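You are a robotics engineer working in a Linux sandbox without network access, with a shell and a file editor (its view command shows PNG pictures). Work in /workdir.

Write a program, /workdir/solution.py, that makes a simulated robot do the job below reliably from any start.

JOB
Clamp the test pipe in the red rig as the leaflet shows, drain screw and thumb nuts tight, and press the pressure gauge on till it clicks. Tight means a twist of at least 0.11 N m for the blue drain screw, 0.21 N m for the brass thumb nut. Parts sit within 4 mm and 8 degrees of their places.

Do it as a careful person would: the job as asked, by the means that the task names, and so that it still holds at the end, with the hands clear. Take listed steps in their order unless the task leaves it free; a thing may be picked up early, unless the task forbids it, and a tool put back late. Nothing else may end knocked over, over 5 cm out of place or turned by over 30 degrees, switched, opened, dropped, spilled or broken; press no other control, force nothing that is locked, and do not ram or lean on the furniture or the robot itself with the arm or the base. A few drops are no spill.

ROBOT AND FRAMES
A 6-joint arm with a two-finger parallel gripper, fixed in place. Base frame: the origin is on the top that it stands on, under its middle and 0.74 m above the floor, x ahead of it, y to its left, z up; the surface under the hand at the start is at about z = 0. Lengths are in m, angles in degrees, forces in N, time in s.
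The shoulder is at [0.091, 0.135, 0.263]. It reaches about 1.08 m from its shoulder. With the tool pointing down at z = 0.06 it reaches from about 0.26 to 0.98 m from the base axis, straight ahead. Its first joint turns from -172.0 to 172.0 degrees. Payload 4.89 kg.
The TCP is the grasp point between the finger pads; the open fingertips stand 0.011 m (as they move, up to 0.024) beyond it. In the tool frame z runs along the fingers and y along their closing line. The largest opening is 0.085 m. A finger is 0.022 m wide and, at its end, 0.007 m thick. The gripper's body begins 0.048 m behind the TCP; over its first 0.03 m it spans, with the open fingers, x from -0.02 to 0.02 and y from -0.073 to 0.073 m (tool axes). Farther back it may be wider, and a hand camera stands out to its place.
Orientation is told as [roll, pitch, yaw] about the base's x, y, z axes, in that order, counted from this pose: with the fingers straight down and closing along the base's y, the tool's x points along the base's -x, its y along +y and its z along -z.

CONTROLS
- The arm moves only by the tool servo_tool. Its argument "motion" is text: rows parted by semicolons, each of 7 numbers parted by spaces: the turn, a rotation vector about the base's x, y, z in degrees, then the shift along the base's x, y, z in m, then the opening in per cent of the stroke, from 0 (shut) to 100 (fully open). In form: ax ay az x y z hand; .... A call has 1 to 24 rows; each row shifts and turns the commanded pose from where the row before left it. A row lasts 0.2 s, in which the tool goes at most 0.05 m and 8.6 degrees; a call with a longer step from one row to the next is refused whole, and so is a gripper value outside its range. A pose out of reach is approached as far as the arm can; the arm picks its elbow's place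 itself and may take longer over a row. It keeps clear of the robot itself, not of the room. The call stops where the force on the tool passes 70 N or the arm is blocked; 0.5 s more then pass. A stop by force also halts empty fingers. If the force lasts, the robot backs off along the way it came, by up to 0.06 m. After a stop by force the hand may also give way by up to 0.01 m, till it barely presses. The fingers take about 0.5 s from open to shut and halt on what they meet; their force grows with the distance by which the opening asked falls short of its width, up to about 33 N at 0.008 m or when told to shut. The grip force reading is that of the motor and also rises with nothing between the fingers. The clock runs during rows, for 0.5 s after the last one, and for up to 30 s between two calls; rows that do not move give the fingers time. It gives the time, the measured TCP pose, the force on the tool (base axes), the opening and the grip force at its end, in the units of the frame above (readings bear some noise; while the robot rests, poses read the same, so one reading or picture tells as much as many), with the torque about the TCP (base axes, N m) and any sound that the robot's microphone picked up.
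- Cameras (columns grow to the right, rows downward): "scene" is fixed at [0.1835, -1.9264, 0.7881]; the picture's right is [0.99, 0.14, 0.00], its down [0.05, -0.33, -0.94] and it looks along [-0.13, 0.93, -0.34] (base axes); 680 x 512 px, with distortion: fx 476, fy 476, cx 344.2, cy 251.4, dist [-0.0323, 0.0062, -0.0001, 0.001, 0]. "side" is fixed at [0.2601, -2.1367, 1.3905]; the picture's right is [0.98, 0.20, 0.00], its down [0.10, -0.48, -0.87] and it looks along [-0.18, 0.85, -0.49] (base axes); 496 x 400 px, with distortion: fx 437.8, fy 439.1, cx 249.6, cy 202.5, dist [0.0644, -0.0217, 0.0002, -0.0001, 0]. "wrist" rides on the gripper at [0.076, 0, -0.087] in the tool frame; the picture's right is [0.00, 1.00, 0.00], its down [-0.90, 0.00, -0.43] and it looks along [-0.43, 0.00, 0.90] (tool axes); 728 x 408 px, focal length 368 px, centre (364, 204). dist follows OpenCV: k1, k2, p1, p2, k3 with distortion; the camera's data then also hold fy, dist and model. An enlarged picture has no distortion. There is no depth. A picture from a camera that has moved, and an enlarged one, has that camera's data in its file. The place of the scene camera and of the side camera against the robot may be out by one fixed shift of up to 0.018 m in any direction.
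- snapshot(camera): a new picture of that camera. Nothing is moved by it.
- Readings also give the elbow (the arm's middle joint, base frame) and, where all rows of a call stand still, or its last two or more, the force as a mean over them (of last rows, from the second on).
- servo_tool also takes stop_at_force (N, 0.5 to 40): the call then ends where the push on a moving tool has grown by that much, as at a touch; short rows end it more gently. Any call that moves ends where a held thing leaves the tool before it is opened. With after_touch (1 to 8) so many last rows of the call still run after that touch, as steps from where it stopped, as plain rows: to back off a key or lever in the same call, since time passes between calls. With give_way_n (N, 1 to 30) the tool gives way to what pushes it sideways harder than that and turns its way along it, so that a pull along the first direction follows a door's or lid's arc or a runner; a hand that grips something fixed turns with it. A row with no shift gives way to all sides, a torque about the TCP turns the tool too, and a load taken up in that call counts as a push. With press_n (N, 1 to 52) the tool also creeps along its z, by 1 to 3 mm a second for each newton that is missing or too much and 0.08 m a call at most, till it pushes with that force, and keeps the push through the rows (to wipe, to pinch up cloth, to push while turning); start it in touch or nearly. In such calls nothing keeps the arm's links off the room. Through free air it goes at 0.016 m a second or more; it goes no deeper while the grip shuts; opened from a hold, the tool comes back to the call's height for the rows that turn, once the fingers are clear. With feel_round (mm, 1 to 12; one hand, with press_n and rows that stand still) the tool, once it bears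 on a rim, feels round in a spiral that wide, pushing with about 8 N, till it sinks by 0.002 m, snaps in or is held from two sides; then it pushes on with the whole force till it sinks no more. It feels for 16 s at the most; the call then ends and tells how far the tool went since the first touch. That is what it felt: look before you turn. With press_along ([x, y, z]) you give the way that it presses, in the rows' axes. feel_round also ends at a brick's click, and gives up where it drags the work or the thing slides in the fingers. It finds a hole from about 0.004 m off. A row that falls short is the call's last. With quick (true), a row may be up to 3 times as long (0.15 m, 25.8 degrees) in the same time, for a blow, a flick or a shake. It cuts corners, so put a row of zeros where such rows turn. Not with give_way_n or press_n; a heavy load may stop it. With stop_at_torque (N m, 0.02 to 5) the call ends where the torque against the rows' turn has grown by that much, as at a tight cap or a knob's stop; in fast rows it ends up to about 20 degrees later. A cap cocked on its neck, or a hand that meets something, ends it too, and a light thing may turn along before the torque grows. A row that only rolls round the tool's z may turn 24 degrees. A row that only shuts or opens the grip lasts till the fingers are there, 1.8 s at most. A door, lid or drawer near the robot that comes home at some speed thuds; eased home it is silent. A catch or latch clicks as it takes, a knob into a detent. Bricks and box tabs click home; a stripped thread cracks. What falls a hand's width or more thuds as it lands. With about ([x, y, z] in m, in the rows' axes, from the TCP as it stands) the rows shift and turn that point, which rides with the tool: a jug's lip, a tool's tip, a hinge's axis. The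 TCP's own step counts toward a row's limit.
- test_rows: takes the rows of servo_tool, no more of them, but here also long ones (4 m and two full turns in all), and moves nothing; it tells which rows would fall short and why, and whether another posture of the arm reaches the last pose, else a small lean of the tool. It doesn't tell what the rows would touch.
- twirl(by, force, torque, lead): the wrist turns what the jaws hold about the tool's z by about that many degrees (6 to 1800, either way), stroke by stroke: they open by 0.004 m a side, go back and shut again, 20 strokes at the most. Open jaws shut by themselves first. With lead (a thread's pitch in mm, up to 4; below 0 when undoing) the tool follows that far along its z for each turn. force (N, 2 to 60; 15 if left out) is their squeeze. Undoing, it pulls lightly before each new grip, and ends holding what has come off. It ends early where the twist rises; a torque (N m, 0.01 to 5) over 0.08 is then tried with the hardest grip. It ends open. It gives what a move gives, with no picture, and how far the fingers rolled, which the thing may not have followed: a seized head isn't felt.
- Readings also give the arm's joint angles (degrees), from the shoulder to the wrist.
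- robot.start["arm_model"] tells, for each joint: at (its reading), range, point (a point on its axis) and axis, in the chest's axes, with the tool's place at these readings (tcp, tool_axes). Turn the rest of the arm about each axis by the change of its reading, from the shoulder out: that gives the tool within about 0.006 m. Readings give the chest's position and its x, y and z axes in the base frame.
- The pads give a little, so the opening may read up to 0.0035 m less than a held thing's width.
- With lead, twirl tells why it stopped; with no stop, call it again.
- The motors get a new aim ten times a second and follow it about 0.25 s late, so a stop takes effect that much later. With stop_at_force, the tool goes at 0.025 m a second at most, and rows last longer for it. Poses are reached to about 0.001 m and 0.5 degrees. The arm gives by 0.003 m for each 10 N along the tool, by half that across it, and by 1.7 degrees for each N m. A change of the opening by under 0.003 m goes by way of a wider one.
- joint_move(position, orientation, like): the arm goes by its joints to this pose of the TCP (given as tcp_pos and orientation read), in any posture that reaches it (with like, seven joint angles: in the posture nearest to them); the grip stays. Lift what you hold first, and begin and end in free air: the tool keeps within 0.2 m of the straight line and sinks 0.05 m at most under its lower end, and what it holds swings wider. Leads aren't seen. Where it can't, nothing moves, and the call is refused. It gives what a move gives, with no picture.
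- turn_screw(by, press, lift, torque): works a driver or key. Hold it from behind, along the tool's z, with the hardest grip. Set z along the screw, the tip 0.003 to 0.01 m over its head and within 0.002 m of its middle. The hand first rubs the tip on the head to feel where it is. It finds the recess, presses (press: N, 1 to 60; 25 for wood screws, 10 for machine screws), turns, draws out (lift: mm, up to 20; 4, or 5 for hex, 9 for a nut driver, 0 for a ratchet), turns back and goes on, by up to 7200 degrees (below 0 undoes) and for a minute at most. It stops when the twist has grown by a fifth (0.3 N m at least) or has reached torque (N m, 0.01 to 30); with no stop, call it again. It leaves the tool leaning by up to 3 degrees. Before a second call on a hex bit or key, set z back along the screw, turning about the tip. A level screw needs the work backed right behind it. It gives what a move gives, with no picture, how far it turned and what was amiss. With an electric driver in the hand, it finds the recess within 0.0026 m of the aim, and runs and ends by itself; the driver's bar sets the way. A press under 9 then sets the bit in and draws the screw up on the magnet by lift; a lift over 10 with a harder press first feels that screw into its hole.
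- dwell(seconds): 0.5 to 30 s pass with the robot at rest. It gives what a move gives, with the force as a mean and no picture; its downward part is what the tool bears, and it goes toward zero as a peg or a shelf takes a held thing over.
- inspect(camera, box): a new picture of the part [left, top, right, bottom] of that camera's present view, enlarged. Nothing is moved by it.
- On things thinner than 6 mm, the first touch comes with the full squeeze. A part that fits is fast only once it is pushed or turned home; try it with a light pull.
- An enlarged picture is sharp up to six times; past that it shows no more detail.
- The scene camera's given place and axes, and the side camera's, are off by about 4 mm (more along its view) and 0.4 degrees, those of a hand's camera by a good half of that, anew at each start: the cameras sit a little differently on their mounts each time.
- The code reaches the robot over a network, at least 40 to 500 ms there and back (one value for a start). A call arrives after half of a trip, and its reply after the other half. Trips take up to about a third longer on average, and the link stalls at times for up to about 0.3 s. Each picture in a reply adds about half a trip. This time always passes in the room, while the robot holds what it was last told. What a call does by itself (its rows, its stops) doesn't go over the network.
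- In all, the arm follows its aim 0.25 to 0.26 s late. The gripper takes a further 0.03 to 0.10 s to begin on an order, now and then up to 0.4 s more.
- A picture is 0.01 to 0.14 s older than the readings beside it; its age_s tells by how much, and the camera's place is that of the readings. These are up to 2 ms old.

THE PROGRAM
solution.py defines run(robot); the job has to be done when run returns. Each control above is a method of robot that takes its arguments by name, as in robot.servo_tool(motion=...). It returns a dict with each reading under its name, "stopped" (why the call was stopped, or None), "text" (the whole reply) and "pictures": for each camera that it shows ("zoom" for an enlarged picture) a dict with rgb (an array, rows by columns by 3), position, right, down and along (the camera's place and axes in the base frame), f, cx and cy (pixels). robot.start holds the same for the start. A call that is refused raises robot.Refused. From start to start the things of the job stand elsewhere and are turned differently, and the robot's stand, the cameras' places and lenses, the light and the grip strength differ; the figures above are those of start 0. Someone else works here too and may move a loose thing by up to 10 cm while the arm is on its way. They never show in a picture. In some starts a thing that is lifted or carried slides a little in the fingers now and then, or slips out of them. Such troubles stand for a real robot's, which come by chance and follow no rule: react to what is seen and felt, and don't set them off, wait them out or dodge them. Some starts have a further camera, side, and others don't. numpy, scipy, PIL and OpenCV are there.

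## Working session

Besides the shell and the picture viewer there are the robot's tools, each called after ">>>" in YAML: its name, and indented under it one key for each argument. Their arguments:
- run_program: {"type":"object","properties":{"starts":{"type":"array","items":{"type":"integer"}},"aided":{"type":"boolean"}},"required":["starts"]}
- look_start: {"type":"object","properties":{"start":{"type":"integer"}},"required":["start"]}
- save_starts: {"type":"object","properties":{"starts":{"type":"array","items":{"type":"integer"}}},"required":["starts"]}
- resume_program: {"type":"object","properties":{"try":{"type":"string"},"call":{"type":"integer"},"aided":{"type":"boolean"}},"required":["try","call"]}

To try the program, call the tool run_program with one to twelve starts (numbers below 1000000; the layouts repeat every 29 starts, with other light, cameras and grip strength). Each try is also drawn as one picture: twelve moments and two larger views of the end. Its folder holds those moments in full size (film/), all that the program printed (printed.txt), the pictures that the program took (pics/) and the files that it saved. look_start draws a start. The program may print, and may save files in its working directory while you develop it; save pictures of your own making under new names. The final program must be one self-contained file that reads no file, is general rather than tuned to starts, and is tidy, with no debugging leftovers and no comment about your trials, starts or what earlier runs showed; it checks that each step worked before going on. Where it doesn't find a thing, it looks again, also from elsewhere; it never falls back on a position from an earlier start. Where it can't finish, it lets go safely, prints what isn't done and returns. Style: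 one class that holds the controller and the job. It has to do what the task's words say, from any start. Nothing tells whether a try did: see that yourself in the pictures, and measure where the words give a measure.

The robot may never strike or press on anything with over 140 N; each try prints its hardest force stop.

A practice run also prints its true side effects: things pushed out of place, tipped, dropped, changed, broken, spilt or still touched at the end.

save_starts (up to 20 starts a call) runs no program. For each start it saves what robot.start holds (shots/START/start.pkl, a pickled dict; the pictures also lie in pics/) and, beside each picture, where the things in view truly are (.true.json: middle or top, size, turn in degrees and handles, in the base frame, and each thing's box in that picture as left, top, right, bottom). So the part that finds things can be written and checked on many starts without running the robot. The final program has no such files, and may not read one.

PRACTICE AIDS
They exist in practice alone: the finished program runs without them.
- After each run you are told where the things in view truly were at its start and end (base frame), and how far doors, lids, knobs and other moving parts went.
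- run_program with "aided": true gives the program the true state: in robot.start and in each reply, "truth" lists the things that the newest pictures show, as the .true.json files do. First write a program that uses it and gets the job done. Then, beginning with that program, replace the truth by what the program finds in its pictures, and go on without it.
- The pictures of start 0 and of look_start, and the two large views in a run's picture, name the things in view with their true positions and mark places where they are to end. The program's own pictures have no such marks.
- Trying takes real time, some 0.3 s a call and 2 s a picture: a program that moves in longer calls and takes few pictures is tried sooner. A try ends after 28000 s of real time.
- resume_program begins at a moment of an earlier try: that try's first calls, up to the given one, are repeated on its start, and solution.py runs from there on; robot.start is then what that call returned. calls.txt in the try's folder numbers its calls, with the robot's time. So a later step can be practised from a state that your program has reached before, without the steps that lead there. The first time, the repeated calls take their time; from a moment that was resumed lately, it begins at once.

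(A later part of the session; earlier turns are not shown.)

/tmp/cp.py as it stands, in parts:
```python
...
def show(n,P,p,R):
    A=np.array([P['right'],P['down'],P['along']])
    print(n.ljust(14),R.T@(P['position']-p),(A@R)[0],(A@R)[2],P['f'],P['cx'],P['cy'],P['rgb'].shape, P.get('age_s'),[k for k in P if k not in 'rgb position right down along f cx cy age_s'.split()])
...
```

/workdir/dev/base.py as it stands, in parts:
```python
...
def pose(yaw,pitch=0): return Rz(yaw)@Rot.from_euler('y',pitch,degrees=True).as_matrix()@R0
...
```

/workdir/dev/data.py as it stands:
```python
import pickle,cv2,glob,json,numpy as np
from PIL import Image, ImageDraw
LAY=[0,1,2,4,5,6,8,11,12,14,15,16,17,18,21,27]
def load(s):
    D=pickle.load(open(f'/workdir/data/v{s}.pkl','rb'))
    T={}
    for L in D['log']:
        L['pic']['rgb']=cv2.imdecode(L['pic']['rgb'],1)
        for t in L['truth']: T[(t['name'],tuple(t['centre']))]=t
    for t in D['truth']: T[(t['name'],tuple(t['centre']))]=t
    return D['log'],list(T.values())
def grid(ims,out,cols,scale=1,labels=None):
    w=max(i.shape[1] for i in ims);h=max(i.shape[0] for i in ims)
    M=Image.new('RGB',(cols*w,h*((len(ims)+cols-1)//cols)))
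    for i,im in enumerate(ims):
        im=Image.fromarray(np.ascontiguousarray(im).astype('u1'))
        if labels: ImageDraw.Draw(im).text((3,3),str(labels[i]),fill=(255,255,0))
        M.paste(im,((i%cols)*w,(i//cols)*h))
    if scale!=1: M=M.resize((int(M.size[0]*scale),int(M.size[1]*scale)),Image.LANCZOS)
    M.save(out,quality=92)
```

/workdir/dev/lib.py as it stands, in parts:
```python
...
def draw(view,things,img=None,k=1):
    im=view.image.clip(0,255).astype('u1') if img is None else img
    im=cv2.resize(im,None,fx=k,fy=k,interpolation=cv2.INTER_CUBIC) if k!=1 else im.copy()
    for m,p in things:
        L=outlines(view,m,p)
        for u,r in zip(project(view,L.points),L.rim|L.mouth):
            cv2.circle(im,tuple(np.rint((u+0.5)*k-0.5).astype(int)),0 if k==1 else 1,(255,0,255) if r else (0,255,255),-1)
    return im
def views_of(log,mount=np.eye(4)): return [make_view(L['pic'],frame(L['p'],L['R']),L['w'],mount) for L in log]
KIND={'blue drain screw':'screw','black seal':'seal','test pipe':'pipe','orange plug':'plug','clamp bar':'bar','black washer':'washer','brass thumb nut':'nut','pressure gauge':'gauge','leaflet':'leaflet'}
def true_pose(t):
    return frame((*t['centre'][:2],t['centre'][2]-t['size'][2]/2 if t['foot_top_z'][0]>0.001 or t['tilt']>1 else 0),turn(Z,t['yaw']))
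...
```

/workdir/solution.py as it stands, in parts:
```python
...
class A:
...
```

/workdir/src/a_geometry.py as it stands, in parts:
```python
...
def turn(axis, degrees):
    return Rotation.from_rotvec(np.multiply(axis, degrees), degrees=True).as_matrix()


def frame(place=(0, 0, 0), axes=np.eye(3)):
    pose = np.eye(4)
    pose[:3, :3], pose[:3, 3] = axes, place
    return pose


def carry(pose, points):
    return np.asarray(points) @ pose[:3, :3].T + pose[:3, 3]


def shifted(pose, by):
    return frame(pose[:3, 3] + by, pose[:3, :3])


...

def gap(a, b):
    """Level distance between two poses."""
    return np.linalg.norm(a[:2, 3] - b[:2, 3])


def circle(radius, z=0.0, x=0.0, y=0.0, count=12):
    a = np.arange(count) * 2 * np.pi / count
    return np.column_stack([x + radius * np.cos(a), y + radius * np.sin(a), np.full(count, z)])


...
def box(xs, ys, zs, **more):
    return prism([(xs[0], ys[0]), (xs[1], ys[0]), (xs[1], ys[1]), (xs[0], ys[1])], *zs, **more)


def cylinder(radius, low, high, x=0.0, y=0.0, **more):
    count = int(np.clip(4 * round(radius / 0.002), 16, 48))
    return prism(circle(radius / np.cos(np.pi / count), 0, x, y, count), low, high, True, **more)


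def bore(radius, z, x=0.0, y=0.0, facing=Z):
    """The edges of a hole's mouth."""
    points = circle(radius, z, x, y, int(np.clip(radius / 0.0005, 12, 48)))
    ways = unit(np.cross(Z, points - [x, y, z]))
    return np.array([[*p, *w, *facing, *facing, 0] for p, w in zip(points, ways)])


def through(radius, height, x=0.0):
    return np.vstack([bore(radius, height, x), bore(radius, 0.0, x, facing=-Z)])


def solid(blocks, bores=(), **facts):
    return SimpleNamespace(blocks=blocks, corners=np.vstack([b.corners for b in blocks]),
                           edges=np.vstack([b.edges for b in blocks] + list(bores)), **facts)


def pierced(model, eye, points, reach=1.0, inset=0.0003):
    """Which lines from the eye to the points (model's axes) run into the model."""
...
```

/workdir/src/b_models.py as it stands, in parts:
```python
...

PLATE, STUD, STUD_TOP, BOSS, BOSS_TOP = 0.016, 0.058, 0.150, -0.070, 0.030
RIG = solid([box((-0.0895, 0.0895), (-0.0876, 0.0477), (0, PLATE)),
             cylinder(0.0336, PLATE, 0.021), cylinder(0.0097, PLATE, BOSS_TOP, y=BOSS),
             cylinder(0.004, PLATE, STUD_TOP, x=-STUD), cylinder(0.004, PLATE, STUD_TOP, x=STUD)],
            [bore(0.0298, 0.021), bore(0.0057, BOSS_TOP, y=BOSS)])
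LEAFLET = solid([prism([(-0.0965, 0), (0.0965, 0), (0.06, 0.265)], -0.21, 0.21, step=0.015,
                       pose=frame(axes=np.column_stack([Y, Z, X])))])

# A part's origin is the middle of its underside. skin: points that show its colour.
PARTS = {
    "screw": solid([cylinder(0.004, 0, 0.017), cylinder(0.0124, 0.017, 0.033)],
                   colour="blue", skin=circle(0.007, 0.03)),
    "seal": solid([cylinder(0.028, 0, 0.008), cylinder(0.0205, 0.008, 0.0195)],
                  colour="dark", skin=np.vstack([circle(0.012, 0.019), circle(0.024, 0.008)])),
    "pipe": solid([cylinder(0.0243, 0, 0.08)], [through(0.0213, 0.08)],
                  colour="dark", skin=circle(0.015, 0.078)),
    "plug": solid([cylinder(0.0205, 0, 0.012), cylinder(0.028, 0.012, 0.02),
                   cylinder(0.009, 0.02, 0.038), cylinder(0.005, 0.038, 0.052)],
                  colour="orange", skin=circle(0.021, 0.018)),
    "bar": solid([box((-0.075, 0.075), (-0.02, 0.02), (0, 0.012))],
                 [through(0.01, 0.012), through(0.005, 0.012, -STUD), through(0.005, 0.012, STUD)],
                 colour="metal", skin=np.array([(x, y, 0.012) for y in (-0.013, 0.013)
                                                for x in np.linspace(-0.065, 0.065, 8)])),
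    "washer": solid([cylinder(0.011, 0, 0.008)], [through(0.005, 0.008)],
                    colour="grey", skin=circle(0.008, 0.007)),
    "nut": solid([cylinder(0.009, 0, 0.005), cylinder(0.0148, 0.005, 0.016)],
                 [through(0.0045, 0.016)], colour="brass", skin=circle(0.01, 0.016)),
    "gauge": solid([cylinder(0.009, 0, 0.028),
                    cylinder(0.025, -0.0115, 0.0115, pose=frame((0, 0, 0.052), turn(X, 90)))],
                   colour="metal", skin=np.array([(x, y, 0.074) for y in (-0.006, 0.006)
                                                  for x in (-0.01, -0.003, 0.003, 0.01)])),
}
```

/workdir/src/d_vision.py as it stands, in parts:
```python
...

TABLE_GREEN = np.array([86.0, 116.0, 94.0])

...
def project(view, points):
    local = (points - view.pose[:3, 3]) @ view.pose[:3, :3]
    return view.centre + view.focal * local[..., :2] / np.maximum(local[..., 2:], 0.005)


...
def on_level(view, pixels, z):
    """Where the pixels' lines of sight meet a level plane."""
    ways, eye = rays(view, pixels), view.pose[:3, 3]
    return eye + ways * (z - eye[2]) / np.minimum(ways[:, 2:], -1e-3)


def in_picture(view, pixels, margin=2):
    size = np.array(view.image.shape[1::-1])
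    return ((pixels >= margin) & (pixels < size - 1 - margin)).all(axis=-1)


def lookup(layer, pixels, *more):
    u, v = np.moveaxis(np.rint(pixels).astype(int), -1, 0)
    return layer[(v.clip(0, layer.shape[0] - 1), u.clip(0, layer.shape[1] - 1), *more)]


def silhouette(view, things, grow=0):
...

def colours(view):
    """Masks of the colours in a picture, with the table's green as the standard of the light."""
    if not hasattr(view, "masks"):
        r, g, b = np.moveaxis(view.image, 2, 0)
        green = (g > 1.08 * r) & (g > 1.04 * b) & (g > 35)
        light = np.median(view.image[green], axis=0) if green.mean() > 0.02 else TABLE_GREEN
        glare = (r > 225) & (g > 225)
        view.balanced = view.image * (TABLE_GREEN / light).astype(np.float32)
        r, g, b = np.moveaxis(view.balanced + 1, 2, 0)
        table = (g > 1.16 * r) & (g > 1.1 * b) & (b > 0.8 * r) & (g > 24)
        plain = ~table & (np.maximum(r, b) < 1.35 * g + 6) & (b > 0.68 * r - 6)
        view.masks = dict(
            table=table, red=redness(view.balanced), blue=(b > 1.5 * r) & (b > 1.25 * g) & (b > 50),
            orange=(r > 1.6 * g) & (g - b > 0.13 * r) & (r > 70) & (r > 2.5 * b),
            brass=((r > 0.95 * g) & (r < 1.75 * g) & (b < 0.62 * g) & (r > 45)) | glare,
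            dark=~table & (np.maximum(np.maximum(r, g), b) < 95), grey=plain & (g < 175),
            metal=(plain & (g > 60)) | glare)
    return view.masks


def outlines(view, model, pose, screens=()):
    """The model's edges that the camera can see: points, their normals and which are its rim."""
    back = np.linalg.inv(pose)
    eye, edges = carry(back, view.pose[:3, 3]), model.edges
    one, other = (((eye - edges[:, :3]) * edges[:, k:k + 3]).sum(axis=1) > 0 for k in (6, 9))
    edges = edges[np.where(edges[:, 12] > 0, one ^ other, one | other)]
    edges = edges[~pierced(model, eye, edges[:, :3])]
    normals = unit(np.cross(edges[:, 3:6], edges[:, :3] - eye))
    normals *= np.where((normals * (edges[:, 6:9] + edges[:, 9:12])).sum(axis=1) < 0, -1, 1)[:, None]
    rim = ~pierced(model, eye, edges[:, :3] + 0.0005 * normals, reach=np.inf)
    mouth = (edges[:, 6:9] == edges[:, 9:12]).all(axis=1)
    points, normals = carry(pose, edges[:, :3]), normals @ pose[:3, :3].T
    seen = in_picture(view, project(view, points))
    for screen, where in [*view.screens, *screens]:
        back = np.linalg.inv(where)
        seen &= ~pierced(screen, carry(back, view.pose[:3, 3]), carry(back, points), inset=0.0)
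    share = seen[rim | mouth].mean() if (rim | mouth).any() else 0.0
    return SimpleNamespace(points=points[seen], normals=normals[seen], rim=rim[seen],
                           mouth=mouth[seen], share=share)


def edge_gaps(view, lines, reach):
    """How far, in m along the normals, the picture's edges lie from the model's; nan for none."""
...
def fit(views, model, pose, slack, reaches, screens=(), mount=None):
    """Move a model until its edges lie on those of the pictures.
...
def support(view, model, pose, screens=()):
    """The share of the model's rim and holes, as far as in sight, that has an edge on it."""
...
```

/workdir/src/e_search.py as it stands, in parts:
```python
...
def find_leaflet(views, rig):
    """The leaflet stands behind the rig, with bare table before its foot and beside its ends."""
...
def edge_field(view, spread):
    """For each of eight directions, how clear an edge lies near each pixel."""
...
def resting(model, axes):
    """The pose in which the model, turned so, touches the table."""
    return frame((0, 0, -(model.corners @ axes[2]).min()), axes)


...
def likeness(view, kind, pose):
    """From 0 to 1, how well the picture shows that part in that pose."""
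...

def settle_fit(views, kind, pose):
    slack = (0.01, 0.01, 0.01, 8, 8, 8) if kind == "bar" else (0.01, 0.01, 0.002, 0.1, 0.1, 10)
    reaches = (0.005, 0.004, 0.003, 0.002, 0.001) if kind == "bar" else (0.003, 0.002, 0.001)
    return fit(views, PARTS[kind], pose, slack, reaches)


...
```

```bash
cd /workdir; python3 - <<'E'
import re
p='src/a_geometry.py'; s=open(p).read()
s=s.replace('''def solid(blocks, bores=(), **facts):
    return SimpleNamespace(blocks=blocks, corners=np.vstack([b.corners for b in blocks]),
                           edges=np.vstack([b.edges for b in blocks] + list(bores)), **facts)
''','''def top_edges_only(block):
    """For a block whose sides mirror the table: only the edges of its top show."""
    block.edges = block.edges[(block.edges[:, 11] > 0.5)]
    block.edges[:, 6:9] = Z
    return block


def solid(blocks, bores=(), **facts):
    return SimpleNamespace(blocks=blocks, corners=np.vstack([b.corners for b in blocks]),
                           edges=np.vstack([b.edges for b in blocks] + list(bores)), **facts)
''')
open(p,'w').write(s)
p='src/b_models.py'; s=open(p).read()
s=s[:s.index("# A part's origin")]+'''# A part's origin is the middle of its underside. skin: points that show its colour.
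PARTS = {
    "screw": solid([cylinder(0.0035, 0, 0.019), cylinder(0.012, 0.019, 0.0315)],
                   colour="blue", skin=circle(0.007, 0.03)),
    "seal": solid([cylinder(0.028, 0, 0.008), cylinder(0.0203, 0.008, 0.0192)],
                  colour="dark", skin=circle(0.012, 0.019)),
    "pipe": solid([cylinder(0.0239, 0, 0.08)], [through(0.021, 0.08)],
                  colour="black", skin=circle(0.015, 0.078)),
    "plug": solid([cylinder(0.0205, 0, 0.012), cylinder(0.028, 0.012, 0.02),
                   cylinder(0.009, 0.02, 0.0365), cylinder(0.005, 0.0365, 0.051)],
                  colour="orange", skin=circle(0.021, 0.018)),
    "bar": solid([top_edges_only(box((-0.075, 0.075), (-0.02, 0.02), (0, 0.012)))],
                 [bore(0.01, 0.012), bore(0.005, 0.012, -STUD), bore(0.005, 0.012, STUD)],
                 colour="metal", skin=np.array([(x, y, 0.012) for y in (-0.013, 0.013)
                                                for x in np.linspace(-0.065, 0.065, 8)])),
    "washer": solid([cylinder(0.011, 0, 0.008)], [through(0.0054, 0.008)],
                    colour="grey", skin=circle(0.008, 0.007)),
    "nut": solid([cylinder(0.009, 0, 0.005), cylinder(0.0146, 0.005, 0.0158)],
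                 [through(0.0045, 0.0158)], colour="brass", skin=circle(0.01, 0.0158)),
    "gauge": solid([cylinder(0.01, 0, 0.026),
                    cylinder(0.025, -0.0105, 0.0105, pose=frame((0, 0, DIAL), turn(X, 90)))],
                   colour="metal", skin=np.array([(x, y, 0.073) for y in (-0.006, 0.006)
                                                  for x in (-0.01, -0.003, 0.003, 0.01)])),
}


'''
s=s.replace("PLATE, STUD, STUD_TOP, BOSS, BOSS_TOP = 0.016, 0.058, 0.150, -0.070, 0.030\n","PLATE, STUD, STUD_TOP, BOSS, BOSS_TOP, DIAL = 0.016, 0.058, 0.150, -0.070, 0.030, 0.050\n")
open(p,'w').write(s)
p='src/d_vision.py'; s=open(p).read()
s=s.replace("TABLE_GREEN = np.array([86.0, 116.0, 94.0])","TABLE_GREEN = np.array([95.5, 116.0, 98.0])")
a=s.index("def colours("); b=s.index("def outlines(")
s=s[:a]+'''def colours(view):
    """Masks of the colours in a picture, with the table's green as the standard of the light."""
    if not hasattr(view, "masks"):
        r, g, b = np.moveaxis(view.image, 2, 0)
        green = (g > 1.08 * r) & (g > 1.04 * b) & (g > 35)
        light = np.median(view.image[green], axis=0) if green.mean() > 0.02 else TABLE_GREEN
        view.balanced = view.image * (TABLE_GREEN / light).astype(np.float32)
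        r, g, b = np.moveaxis(view.balanced + 1, 2, 0)
        r, b = r / g, b / g
        table = (r < 0.91) & (b < 0.93) & (b > 0.65) & (r > 0.6) & (g > 24)
        plain = ~table & (np.abs(r - 1) < 0.14 + 4 / g) & (np.abs(b - 1) < 0.16 + 4 / g)
        view.masks = dict(
            table=table, blue=(b > 1.25) & (r < 0.9) & (g > 30), black=g < 24,
            orange=(r > 1.55) & (b < 0.76) & (g > 35), dark=plain & (g > 24) & (g < 90),
            brass=((r > 0.92) & (r < 1.55) & (b < 0.75) & (g > 40)) | ((g > 205) & (r < 1.3)),
            grey=plain & (g < 165), metal=plain & (g > 70))
    return view.masks


'''+s[b:]
open(p,'w').write(s)
p='src/e_search.py'; s=open(p).read()
a=s.index("def settle_fit(")
s=s[:a]+'''def fit_lying(views, kind, pose):
    """Fit a part that rests on something. The bar may have an end propped up."""
    if kind != "bar":
        return fit(views, PARTS[kind], pose, (0.01, 0.01, 0.002, 0.1, 0.1, 10), (0.003, 0.002, 0.001))
    tries = []
    for tilt in (0, -7, 7, -14, 14):
        rest = resting(PARTS[kind], turn(Z, heading(pose)) @ turn(Y, tilt))
        top = carry(rest, 0.012 * Z)
        middle = on_level(views[-1], project(views[-1], carry(pose, [0.012 * Z])), top[2])[0]
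        tries.append(fit(views, PARTS[kind], shifted(rest, middle - top), (0.01, 0.01, 0.006, 6, 6, 8),
                         (0.006, 0.004, 0.002, 0.001)))
    return max(tries, key=lambda p: sum(support(view, PARTS[kind], p) for view in views))


def sweep(view, model, mask, field, pixels, rest):
    """Slide the model, resting so, over these pixels: its best places with their scores."""
    skin = carry(rest, model.skin)
    shifts = on_level(view, pixels, skin[:, 2].mean()) - skin.mean(axis=0)
    colour = lookup(mask, project(view, skin + shifts[:, None])).mean(axis=1)
    shifts, colour = shifts[colour > 0.6], colour[colour > 0.6]
    if not len(shifts):
        return []
    middle = shifts.mean(axis=0)
    lines = outlines(view, model, shifted(rest, middle))
    points, normals = (a[lines.rim | lines.mouth] for a in (lines.points, lines.normals))
    if len(points) < 10:
        return []
    across = normals @ view.pose[:3, :2]
    way = np.rint(np.arctan2(across[:, 1], across[:, 0]) * 8 / np.pi).astype(int) % 8
    score = colour * lookup(field, project(view, points - middle + shifts[:, None]), way).mean(axis=1)
    best = []
    while len(best) < 3 and score.max() > 0.22:
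        i = score.argmax()
        best.append(SimpleNamespace(score=score[i], pose=shifted(rest, shifts[i])))
        score = score * (np.linalg.norm(shifts - shifts[i], axis=1) > 0.015)
    return best


def strongest(parts, apart=0.015, rivals=1):
    """The parts in the order of their scores, with so many of a kind at most in one place."""
    kept = []
    for part in sorted(parts, key=lambda p: -p.score):
        if sum(k.kind == part.kind and gap(k.pose, part.pose) < apart for k in kept) < rivals:
            kept.append(part)
    return kept


def find_parts(view, kinds, hidden, poses=rest_poses):
    """The loose parts of those kinds that one picture shows outside the hidden things."""
    masks = colours(view)
    size = view.focal / view.pose[2, 3]
    field = edge_field(view, max(1, round(0.002 * size)))
    top = np.zeros(view.image.shape[:2], np.uint8)
    green = cv2.morphologyEx(masks["table"].astype(np.uint8), cv2.MORPH_OPEN, np.ones((9, 9)))
    if green.any():
        cv2.fillConvexPoly(top, cv2.convexHull(cv2.findNonZero(green)), 1)
    free = (cv2.dilate(top, np.ones((9, 9))) > 0) & ~silhouette(view, [*view.screens, *hidden], 1)
    stride, found = max(1, round(0.0025 * size)), []
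    for kind in kinds:
        model, guesses = PARTS[kind], []
        mask = masks[model.colour] & free
        patches = cv2.morphologyEx(mask.astype(np.uint8), cv2.MORPH_OPEN, np.ones((2, 2)))
        patches = cv2.morphologyEx(patches, cv2.MORPH_CLOSE, np.ones((round(0.02 * size) | 1,) * 2))
        count, labels = cv2.connectedComponents(patches)
        for label in range(1, count):
            pixels = np.argwhere(labels[::stride, ::stride] == label)[:, ::-1] * stride
            for rest in poses(kind) if len(pixels) > 8 else ():
                guesses += sweep(view, model, mask, field, pixels, rest)
        for guess in guesses:
            guess.kind = kind
        for guess in strongest(guesses, 0.03 if kind == "bar" else 0.015, 2)[:4 if kind == "bar" else 14]:
            guess.pose = fit_lying([view], kind, guess.pose)
            guess.score = likeness(view, kind, guess.pose)
            found.append(guess)
    return strongest([part for part in found if part.score > 0.3])


def parts_in(views, kinds, hidden, poses=rest_poses):
    """The loose parts, each scored by all the pictures that ought to show it."""
    seen = [find_parts(view, kinds, hidden, poses) for view in views]
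    parts = []
    for part in sum(seen, []):
        scores = []
        for view, others in zip(views, seen):
            same = [o.score for o in others if o.kind == part.kind and gap(o.pose, part.pose) < 0.01]
            if same or outlines(view, PARTS[part.kind], part.pose, hidden).share > 0.9:
                scores.append(max(same, default=0))
        parts.append(SimpleNamespace(kind=part.kind, pose=part.pose,
                                     score=(sum(scores) + 0.1 * part.score) / (len(scores) + 0.6)))
    return strongest(parts, 0.02)


'''
open(p,'w').write(s)
p='src/a_geometry.py'; s=open(p).read()
s=s.replace('''def gap(a, b):''','''def heading(pose):
    return np.degrees(np.arctan2(pose[1, 0], pose[0, 0]))


def gap(a, b):''')
open(p,'w').write(s)
E
cat > dev/t7.py <<'E'
exec(open('/workdir/dev/lib.py').read())
RG=pickle.load(open('/workdir/data/rigs.pkl','rb'))
res={}
for s in map(int,sys.argv[1:]):
    log,T=load(s); rig,mount=RG[s]; V=views_of(log,mount); t0=time.time()
    leaf=find_leaflet(V[:7],rig); F=parts_in(V[:7],list(PARTS),[(RIG,rig),(LEAFLET,leaf)]); out=[]
    for k in PARTS:
        tp=[true_pose(t) for t in T if KIND[t['name']]==k]; o=''
        for f in [f for f in F if f.kind==k][:len(tp)+1]: o+=('+' if any(gap(f.pose,p)<0.012 for p in tp) else '-')+'%.0f'%(100*f.score)
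        out.append(k+o)
    print(s,' '.join(out),'%.0fs'%(time.time()-t0),flush=True); res[s]=(leaf,F)
    pickle.dump((leaf,[(f.kind,f.pose,f.score) for f in F]),open(f'/workdir/data/surv{s}.pkl','wb'))
E
export OMP_NUM_THREADS=1 OPENBLAS_NUM_THREADS=1; (python3 dev/t7.py 0 1 2 4 5 6 8 11 > /tmp/o1 2>&1 & python3 dev/t7.py 12 14 15 16 17 18 21 27 > /tmp/o2 2>&1; wait); cat /tmp/o1 /tmp/o2
```

```text
0 screw+52 seal+67 pipe+88 plug+63 bar+78 washer+89+80-8 nut+71+67 gauge+77-12 7s
1 screw+55 seal+88-12 pipe+86 plug+63 bar+78-30 washer+86+86-11 nut+87+86 gauge+24-21 7s
2 screw+61 seal+85 pipe+87 plug+70 bar+56-9 washer+87+74-18 nut+85+74 gauge+72-24 7s
4 screw+56 seal+87 pipe+81 plug+72 bar+83-8 washer+89-6 nut+52+47 gauge+62-33 7s
5 screw+47 seal+86 pipe+77 plug+71 bar+89-15 washer+89+85-16 nut+87+71 gauge-15-9 7s
6 screw+53 seal+89-12 pipe+87 plug+77 bar+78-9 washer+82+77 nut+86+79-25 gauge+64-15 7s
8 screw+49 seal+65 pipe+83 plug+63 bar+89 washer+87+79-26 nut+75+63 gauge+62-24 8s
11 screw+55 seal+80 pipe+65 plug+67 bar+82-13 washer+81+67-10 nut+87+84 gauge+67-21 7s
12 screw+60 seal+90 pipe+65 plug+51 bar+87 washer+78+62-12 nut+81+73 gauge+72-29 8s
14 screw+74 seal+74 pipe+67 plug+72 bar+61 washer+56+55-8 nut+78+70 gauge+31-10 8s
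15 screw+60 seal+76 pipe+57 plug+69 bar+83-15 washer+80+68-8 nut+86+85 gauge+67-14 6s
16 screw+67 seal+74 pipe+87 plug+58 bar+84-13 washer+81+73-8 nut+82+65 gauge+55-31 5s
17 screw+57 seal+76 pipe+74 plug+64 bar+83 washer+77+65 nut+84+35 gauge+29-26 5s
18 screw+76 seal+78 pipe plug+60 bar+72 washer+80+65-13 nut+78+67 gauge+69-21 6s
21 screw+57 seal+84 pipe+67 plug+63 bar+77 washer+78-7 nut+87+82 gauge+78-23 8s
27 screw+69 seal+78-9 pipe+80 plug+64 bar+83 washer+80+62-11 nut+82+60 gauge+80-28 7s
```

```bash
cd /workdir; cat > dev/t8.py <<'E'
exec(open('/workdir/dev/lib.py').read())
RG=pickle.load(open('/workdir/data/rigs.pkl','rb'))
ims=[];lab=[];H=[];G=[];B=[]
for s in LAY:
    log,T=load(s); rig,mount=RG[s]; V=views_of(log,mount); leaf,F=pickle.load(open(f'/workdir/data/surv{s}.pkl','rb'))
    p=[true_pose(t) for t in T if 'gauge' in t['name']][0]; pb=[true_pose(t) for t in T if 'bar' in t['name']][0]
    for L,v in zip(log,V):
        colours(v)
        for pts,acc in ((carry(p,PARTS['gauge'].skin),G),(carry(pb,PARTS['bar'].skin),B),(carry(rig,circle(0.012,0.005,0,0.11)),H)):
            u=project(v,pts)
            if in_picture(v,u).all() and u[:,1].max()<250:
                c=np.median(lookup(v.balanced,u),axis=0)
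                if c[0]/c[1]>0.92 and c[0]/c[1]<1.2: acc.append([c[1],c[0]/c[1],c[2]/c[1],c[2]/c[0]])
        if s in (1,5,14,17) and outlines(v,PARTS['gauge'],p).share>0.6:
            f=[f for f in find_parts(v,['gauge'],[(RIG,rig),(LEAFLET,leaf)]) if gap(f.pose,p)<0.012]
            q=fit_lying([v],'gauge',p); pt=p[:3,3]+[0,0,0.04]; u=project(v,pt); h=int(0.05*v.focal/np.linalg.norm(pt-v.pose[:3,3]))
            ims.append(cv2.resize(cv2.getRectSubPix(draw(v,[(PARTS['gauge'],q)],k=2),(4*h,4*h),tuple(map(float,u*2))),(160,160))); lab.append('s%d %s det%.2f\nlike %.2f sup %.2f'%(s,L['tag'][:5],f[0].score if f else 0,likeness(v,'gauge',q),support(v,PARTS['gauge'],q)))
for n,a in (('gauge',G),('bar',B),('holder',H)): print(n,np.percentile(np.array(a),[2,10,50,90,98],axis=0).T.round(2).tolist())
grid(ims,'/workdir/view/a.jpg',10,1,lab)
E
python3 dev/t8.py
```

```text
gauge [[96.32, 111.03, 164.58, 207.13, 224.11], [0.98, 0.99, 1.01, 1.03, 1.05], [0.95, 0.97, 0.99, 1.02, 1.05], [0.92, 0.95, 0.98, 1.03, 1.08]]
bar [[145.54, 165.52, 216.29, 258.06, 286.98], [0.96, 0.98, 1.0, 1.01, 1.02], [0.98, 0.99, 1.01, 1.02, 1.07], [0.97, 0.99, 1.01, 1.03, 1.09]]
holder [[115.89, 170.05, 200.82, 220.61, 237.79], [1.0, 1.01, 1.04, 1.05, 1.06], [0.9, 0.9, 0.92, 0.96, 1.01], [0.87, 0.87, 0.88, 0.94, 1.0]]
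```

View /workdir/view/a.jpg

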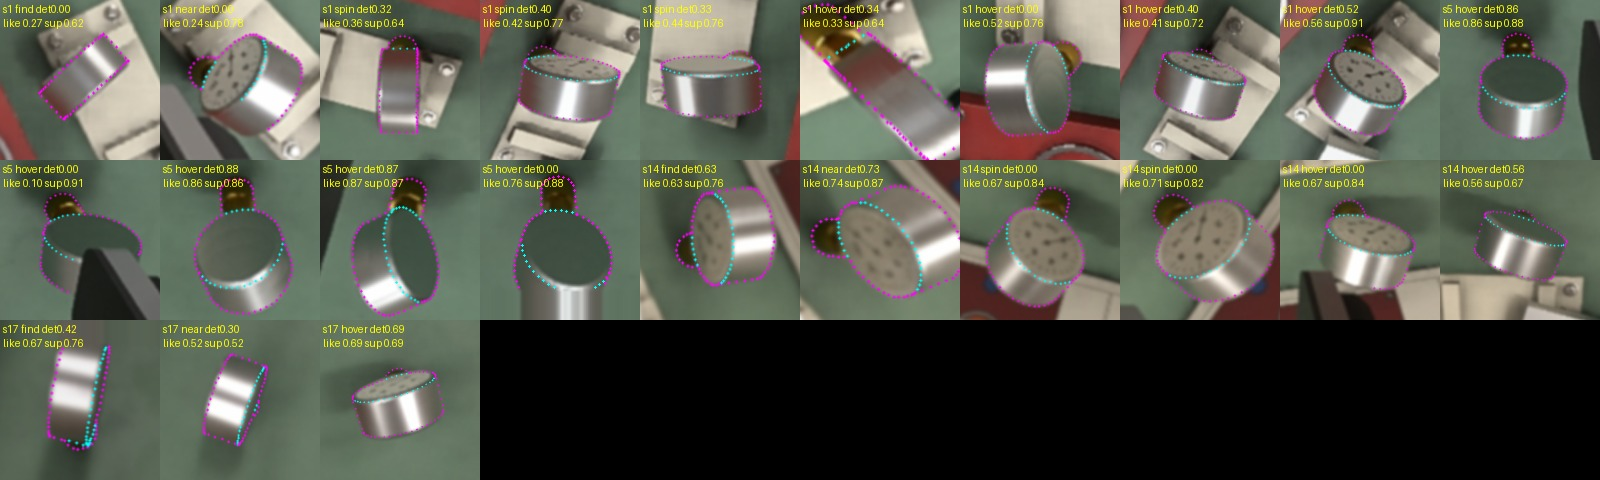

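```bash
cd /workdir; python3 - <<'E'
p='src/d_vision.py'; s=open(p).read()
s=s.replace("metal=plain & (g > 70))","metal=plain & (g > 70) & (b > 0.925 * r))")
s=s.replace('''    seen = in_picture(view, project(view, points))
    for screen, where in [*view.screens, *screens]:
        back = np.linalg.inv(where)
        seen &= ~pierced(screen, carry(back, view.pose[:3, 3]), carry(back, points), inset=0.0)
''','''    seen = in_picture(view, project(view, points)) & ~screened(view, points, screens)
''')
s=s.replace('''def outlines(view''','''def screened(view, points, screens):
    """Which points lie behind the fingers or behind those other things."""
    behind = np.zeros(len(points), bool)
    for screen, where in [*view.screens, *screens]:
        back = np.linalg.inv(where)
        behind |= pierced(screen, carry(back, view.pose[:3, 3]), carry(back, points), inset=0.0)
    return behind


def outlines(view''')
open(p,'w').write(s)
p='src/e_search.py'; s=open(p).read()
s=s.replace("& ~silhouette(view, [*view.screens, *hidden], 1)","& ~silhouette(view, view.screens, 1)")
s=s.replace('''        model, guesses = PARTS[kind], []
        mask = masks[model.colour] & free
''','''        model, rests, guesses = PARTS[kind], poses(kind), []
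        mask = masks[model.colour] & free
        pixels = np.argwhere(mask & covered)[:, ::-1]
        level = max(carry(rest, model.skin)[:, 2].max() for rest in rests)
        mask[tuple(pixels[screened(view, on_level(view, pixels, level), hidden)].T[::-1])] = False
''')
s=s.replace("for rest in poses(kind) if len","for rest in rests if len")
s=s.replace("    stride, found = max(1,","    covered = silhouette(view, hidden)\n    stride, found = max(1,")
open(p,'w').write(s)
E
cat > dev/t9.py <<'E'
exec(open('/workdir/dev/lib.py').read())
RG=pickle.load(open('/workdir/data/rigs.pkl','rb'))
def mk(a):
    a=a/1e3
    return solid([box((-a[0],a[0]),(-a[1],a[2]),(0,a[3])),cylinder(a[4],a[3],a[5]),cylinder(a[7],a[3],a[8],y=-a[9]),cylinder(0.004,a[3],a[11],x=-a[12]),cylinder(0.004,a[3],a[11],x=a[12])],[bore(a[6],a[5]),bore(a[10],a[8],y=-a[9])])
names='hx yf yb zp ringR ringZ ringIn bossR bossZ bossY bore studZ studX'.split()
a=np.array([89.5,87.6,47.7,16,33.6,21,29.8,9.7,30,70,5.7,150,58]); D=[]
for s in (0,2,6,8,12,16,17,27):
    log,T=load(s); rig,mount=RG[s]; mount=mount.copy(); V=[v for v in views_of(log,mount) if outlines(v,RIG,rig).share>0.75]; D.append([V,rig,mount])
print([len(d[0]) for d in D])
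for it in range(7):
    m=mk(a); H=np.zeros((13,13)); g=np.zeros(13)
    dm=[(mk(a+0.01*np.eye(13)[i]).edges[:,:3]-m.edges[:,:3])/0.01 if len(mk(a+0.01*np.eye(13)[i]).edges)==len(m.edges) else 0*m.edges[:,:3] for i in range(13)]
    from scipy.spatial import cKDTree; kd=cKDTree(m.edges[:,:3])
    for d in D:
        V,rig,mount=d; rig=d[1]=fit(V,m,rig,(0.02,0.02,0.00001,0.001,0.001,5),(0.0015,0.001),mount=mount); R=[];G=[]
        for v in V:
            L=outlines(v,m,rig); o,sc=edge_gaps(v,L,0.001); ok=np.isfinite(o); at,n=L.points[ok],L.normals[ok]; idx=kd.query(carry(np.linalg.inv(rig),at))[1]; ax=v.tool[:3,:3]
            R.append(np.hstack([np.array([((dm[i][idx]@rig[:3,:3].T)*n).sum(1) for i in range(13)]).T,n[:,:2],np.cross(at-rig[:3,3],n)[:,2:],-n@ax,-np.cross(at-v.tool[:3,3],n)@ax])); G.append(o[ok])
        R=np.vstack(R);G=np.concatenate(G); w=1/(1+(G/0.0005)**2)**2; A=(R.T*w)@R; b=(R.T*w)@G; Si=np.linalg.inv(A[13:,13:])
        H+=A[:13,:13]-A[:13,13:]@Si@A[13:,:13]; g+=b[:13]-A[:13,13:]@Si@b[13:]
    a=a+np.linalg.solve(H+1e-6*np.eye(13),g)
    print(dict(zip(names,a.round(2).tolist())),'mount z',np.round([d[2][2,3]*1e3 for d in D],1))
E
export OMP_NUM_THREADS=1 OPENBLAS_NUM_THREADS=1; (python3 dev/t7.py 1 4 5 8 12 14 16 17 18 > /tmp/o1 2>&1 & python3 dev/t9.py > /tmp/o2 2>&1; wait); cat /tmp/o1; tail -4 /tmp/o2
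```

```text
1 screw+55 seal+88-12 pipe+86 plug+63 bar+78 washer+86+86-11 nut+87+86 gauge+42-25 8s
4 screw+56 seal+87 pipe+82 plug+72 bar+83 washer+89-6 nut+52+47 gauge+35-10 6s
5 screw+47 seal+86 pipe+77 plug+71 bar+89 washer+89+85-16 nut+87+71 gauge 5s
8 screw+49 seal+65 pipe+83 plug+63 bar+89 washer+87+79-26 nut+75+63 gauge+47-24 6s
12 screw+60 seal+90 pipe+65 plug+51 bar+90 washer+78+62-12 nut+81+73 gauge+71-23 7s
14 screw+74 seal+74 pipe+67 plug+72 bar+67 washer+56+55-8 nut+78+70 gauge+49-11 7s
16 screw+67 seal+74 pipe+87 plug+58 bar+84-13 washer+81+73-8 nut+82+65 gauge+46-7 6s
17 screw+57 seal+76 pipe+74 plug+64 bar+83 washer+77+65 nut+84+35 gauge+38-8 6s
18 screw+76 seal+78 pipe plug+60 bar+72 washer+80+65-13 nut+78+67 gauge+55-8 6s
{'hx': 89.52, 'yf': 87.3, 'yb': 47.53, 'zp': 15.68, 'ringR': 33.67, 'ringZ': 20.93, 'ringIn': 29.73, 'bossR': 9.58, 'bossZ': 29.91, 'bossY': 70.04, 'bore': 5.46, 'studZ': 149.19, 'studX': 58.01} mount z [-3.9 -3.1 -1.8 -1.2 -0.9  5.   1.3 -2.8]
{'hx': 89.53, 'yf': 87.27, 'yb': 47.53, 'zp': 15.66, 'ringR': 33.67, 'ringZ': 20.91, 'ringIn': 29.73, 'bossR': 9.58, 'bossZ': 29.9, 'bossY': 70.04, 'bore': 5.45, 'studZ': 149.15, 'studX': 58.01} mount z [-3.8 -3.  -1.8 -1.1 -0.9  5.1  1.4 -2.8]
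{'hx': 89.53, 'yf': 87.25, 'yb': 47.52, 'zp': 15.65, 'ringR': 33.67, 'ringZ': 20.91, 'ringIn': 29.73, 'bossR': 9.58, 'bossZ': 29.91, 'bossY': 70.04, 'bore': 5.45, 'studZ': 149.14, 'studX': 58.01} mount z [-3.8 -3.  -1.7 -1.  -0.9  5.1  1.4 -2.8]
{'hx': 89.53, 'yf': 87.24, 'yb': 47.52, 'zp': 15.65, 'ringR': 33.67, 'ringZ': 20.91, 'ringIn': 29.73, 'bossR': 9.57, 'bossZ': 29.91, 'bossY': 70.05, 'bore': 5.45, 'studZ': 149.13, 'studX': 58.01} mount z [-3.8 -3.  -1.7 -1.  -0.8  5.1  1.5 -2.7]
```

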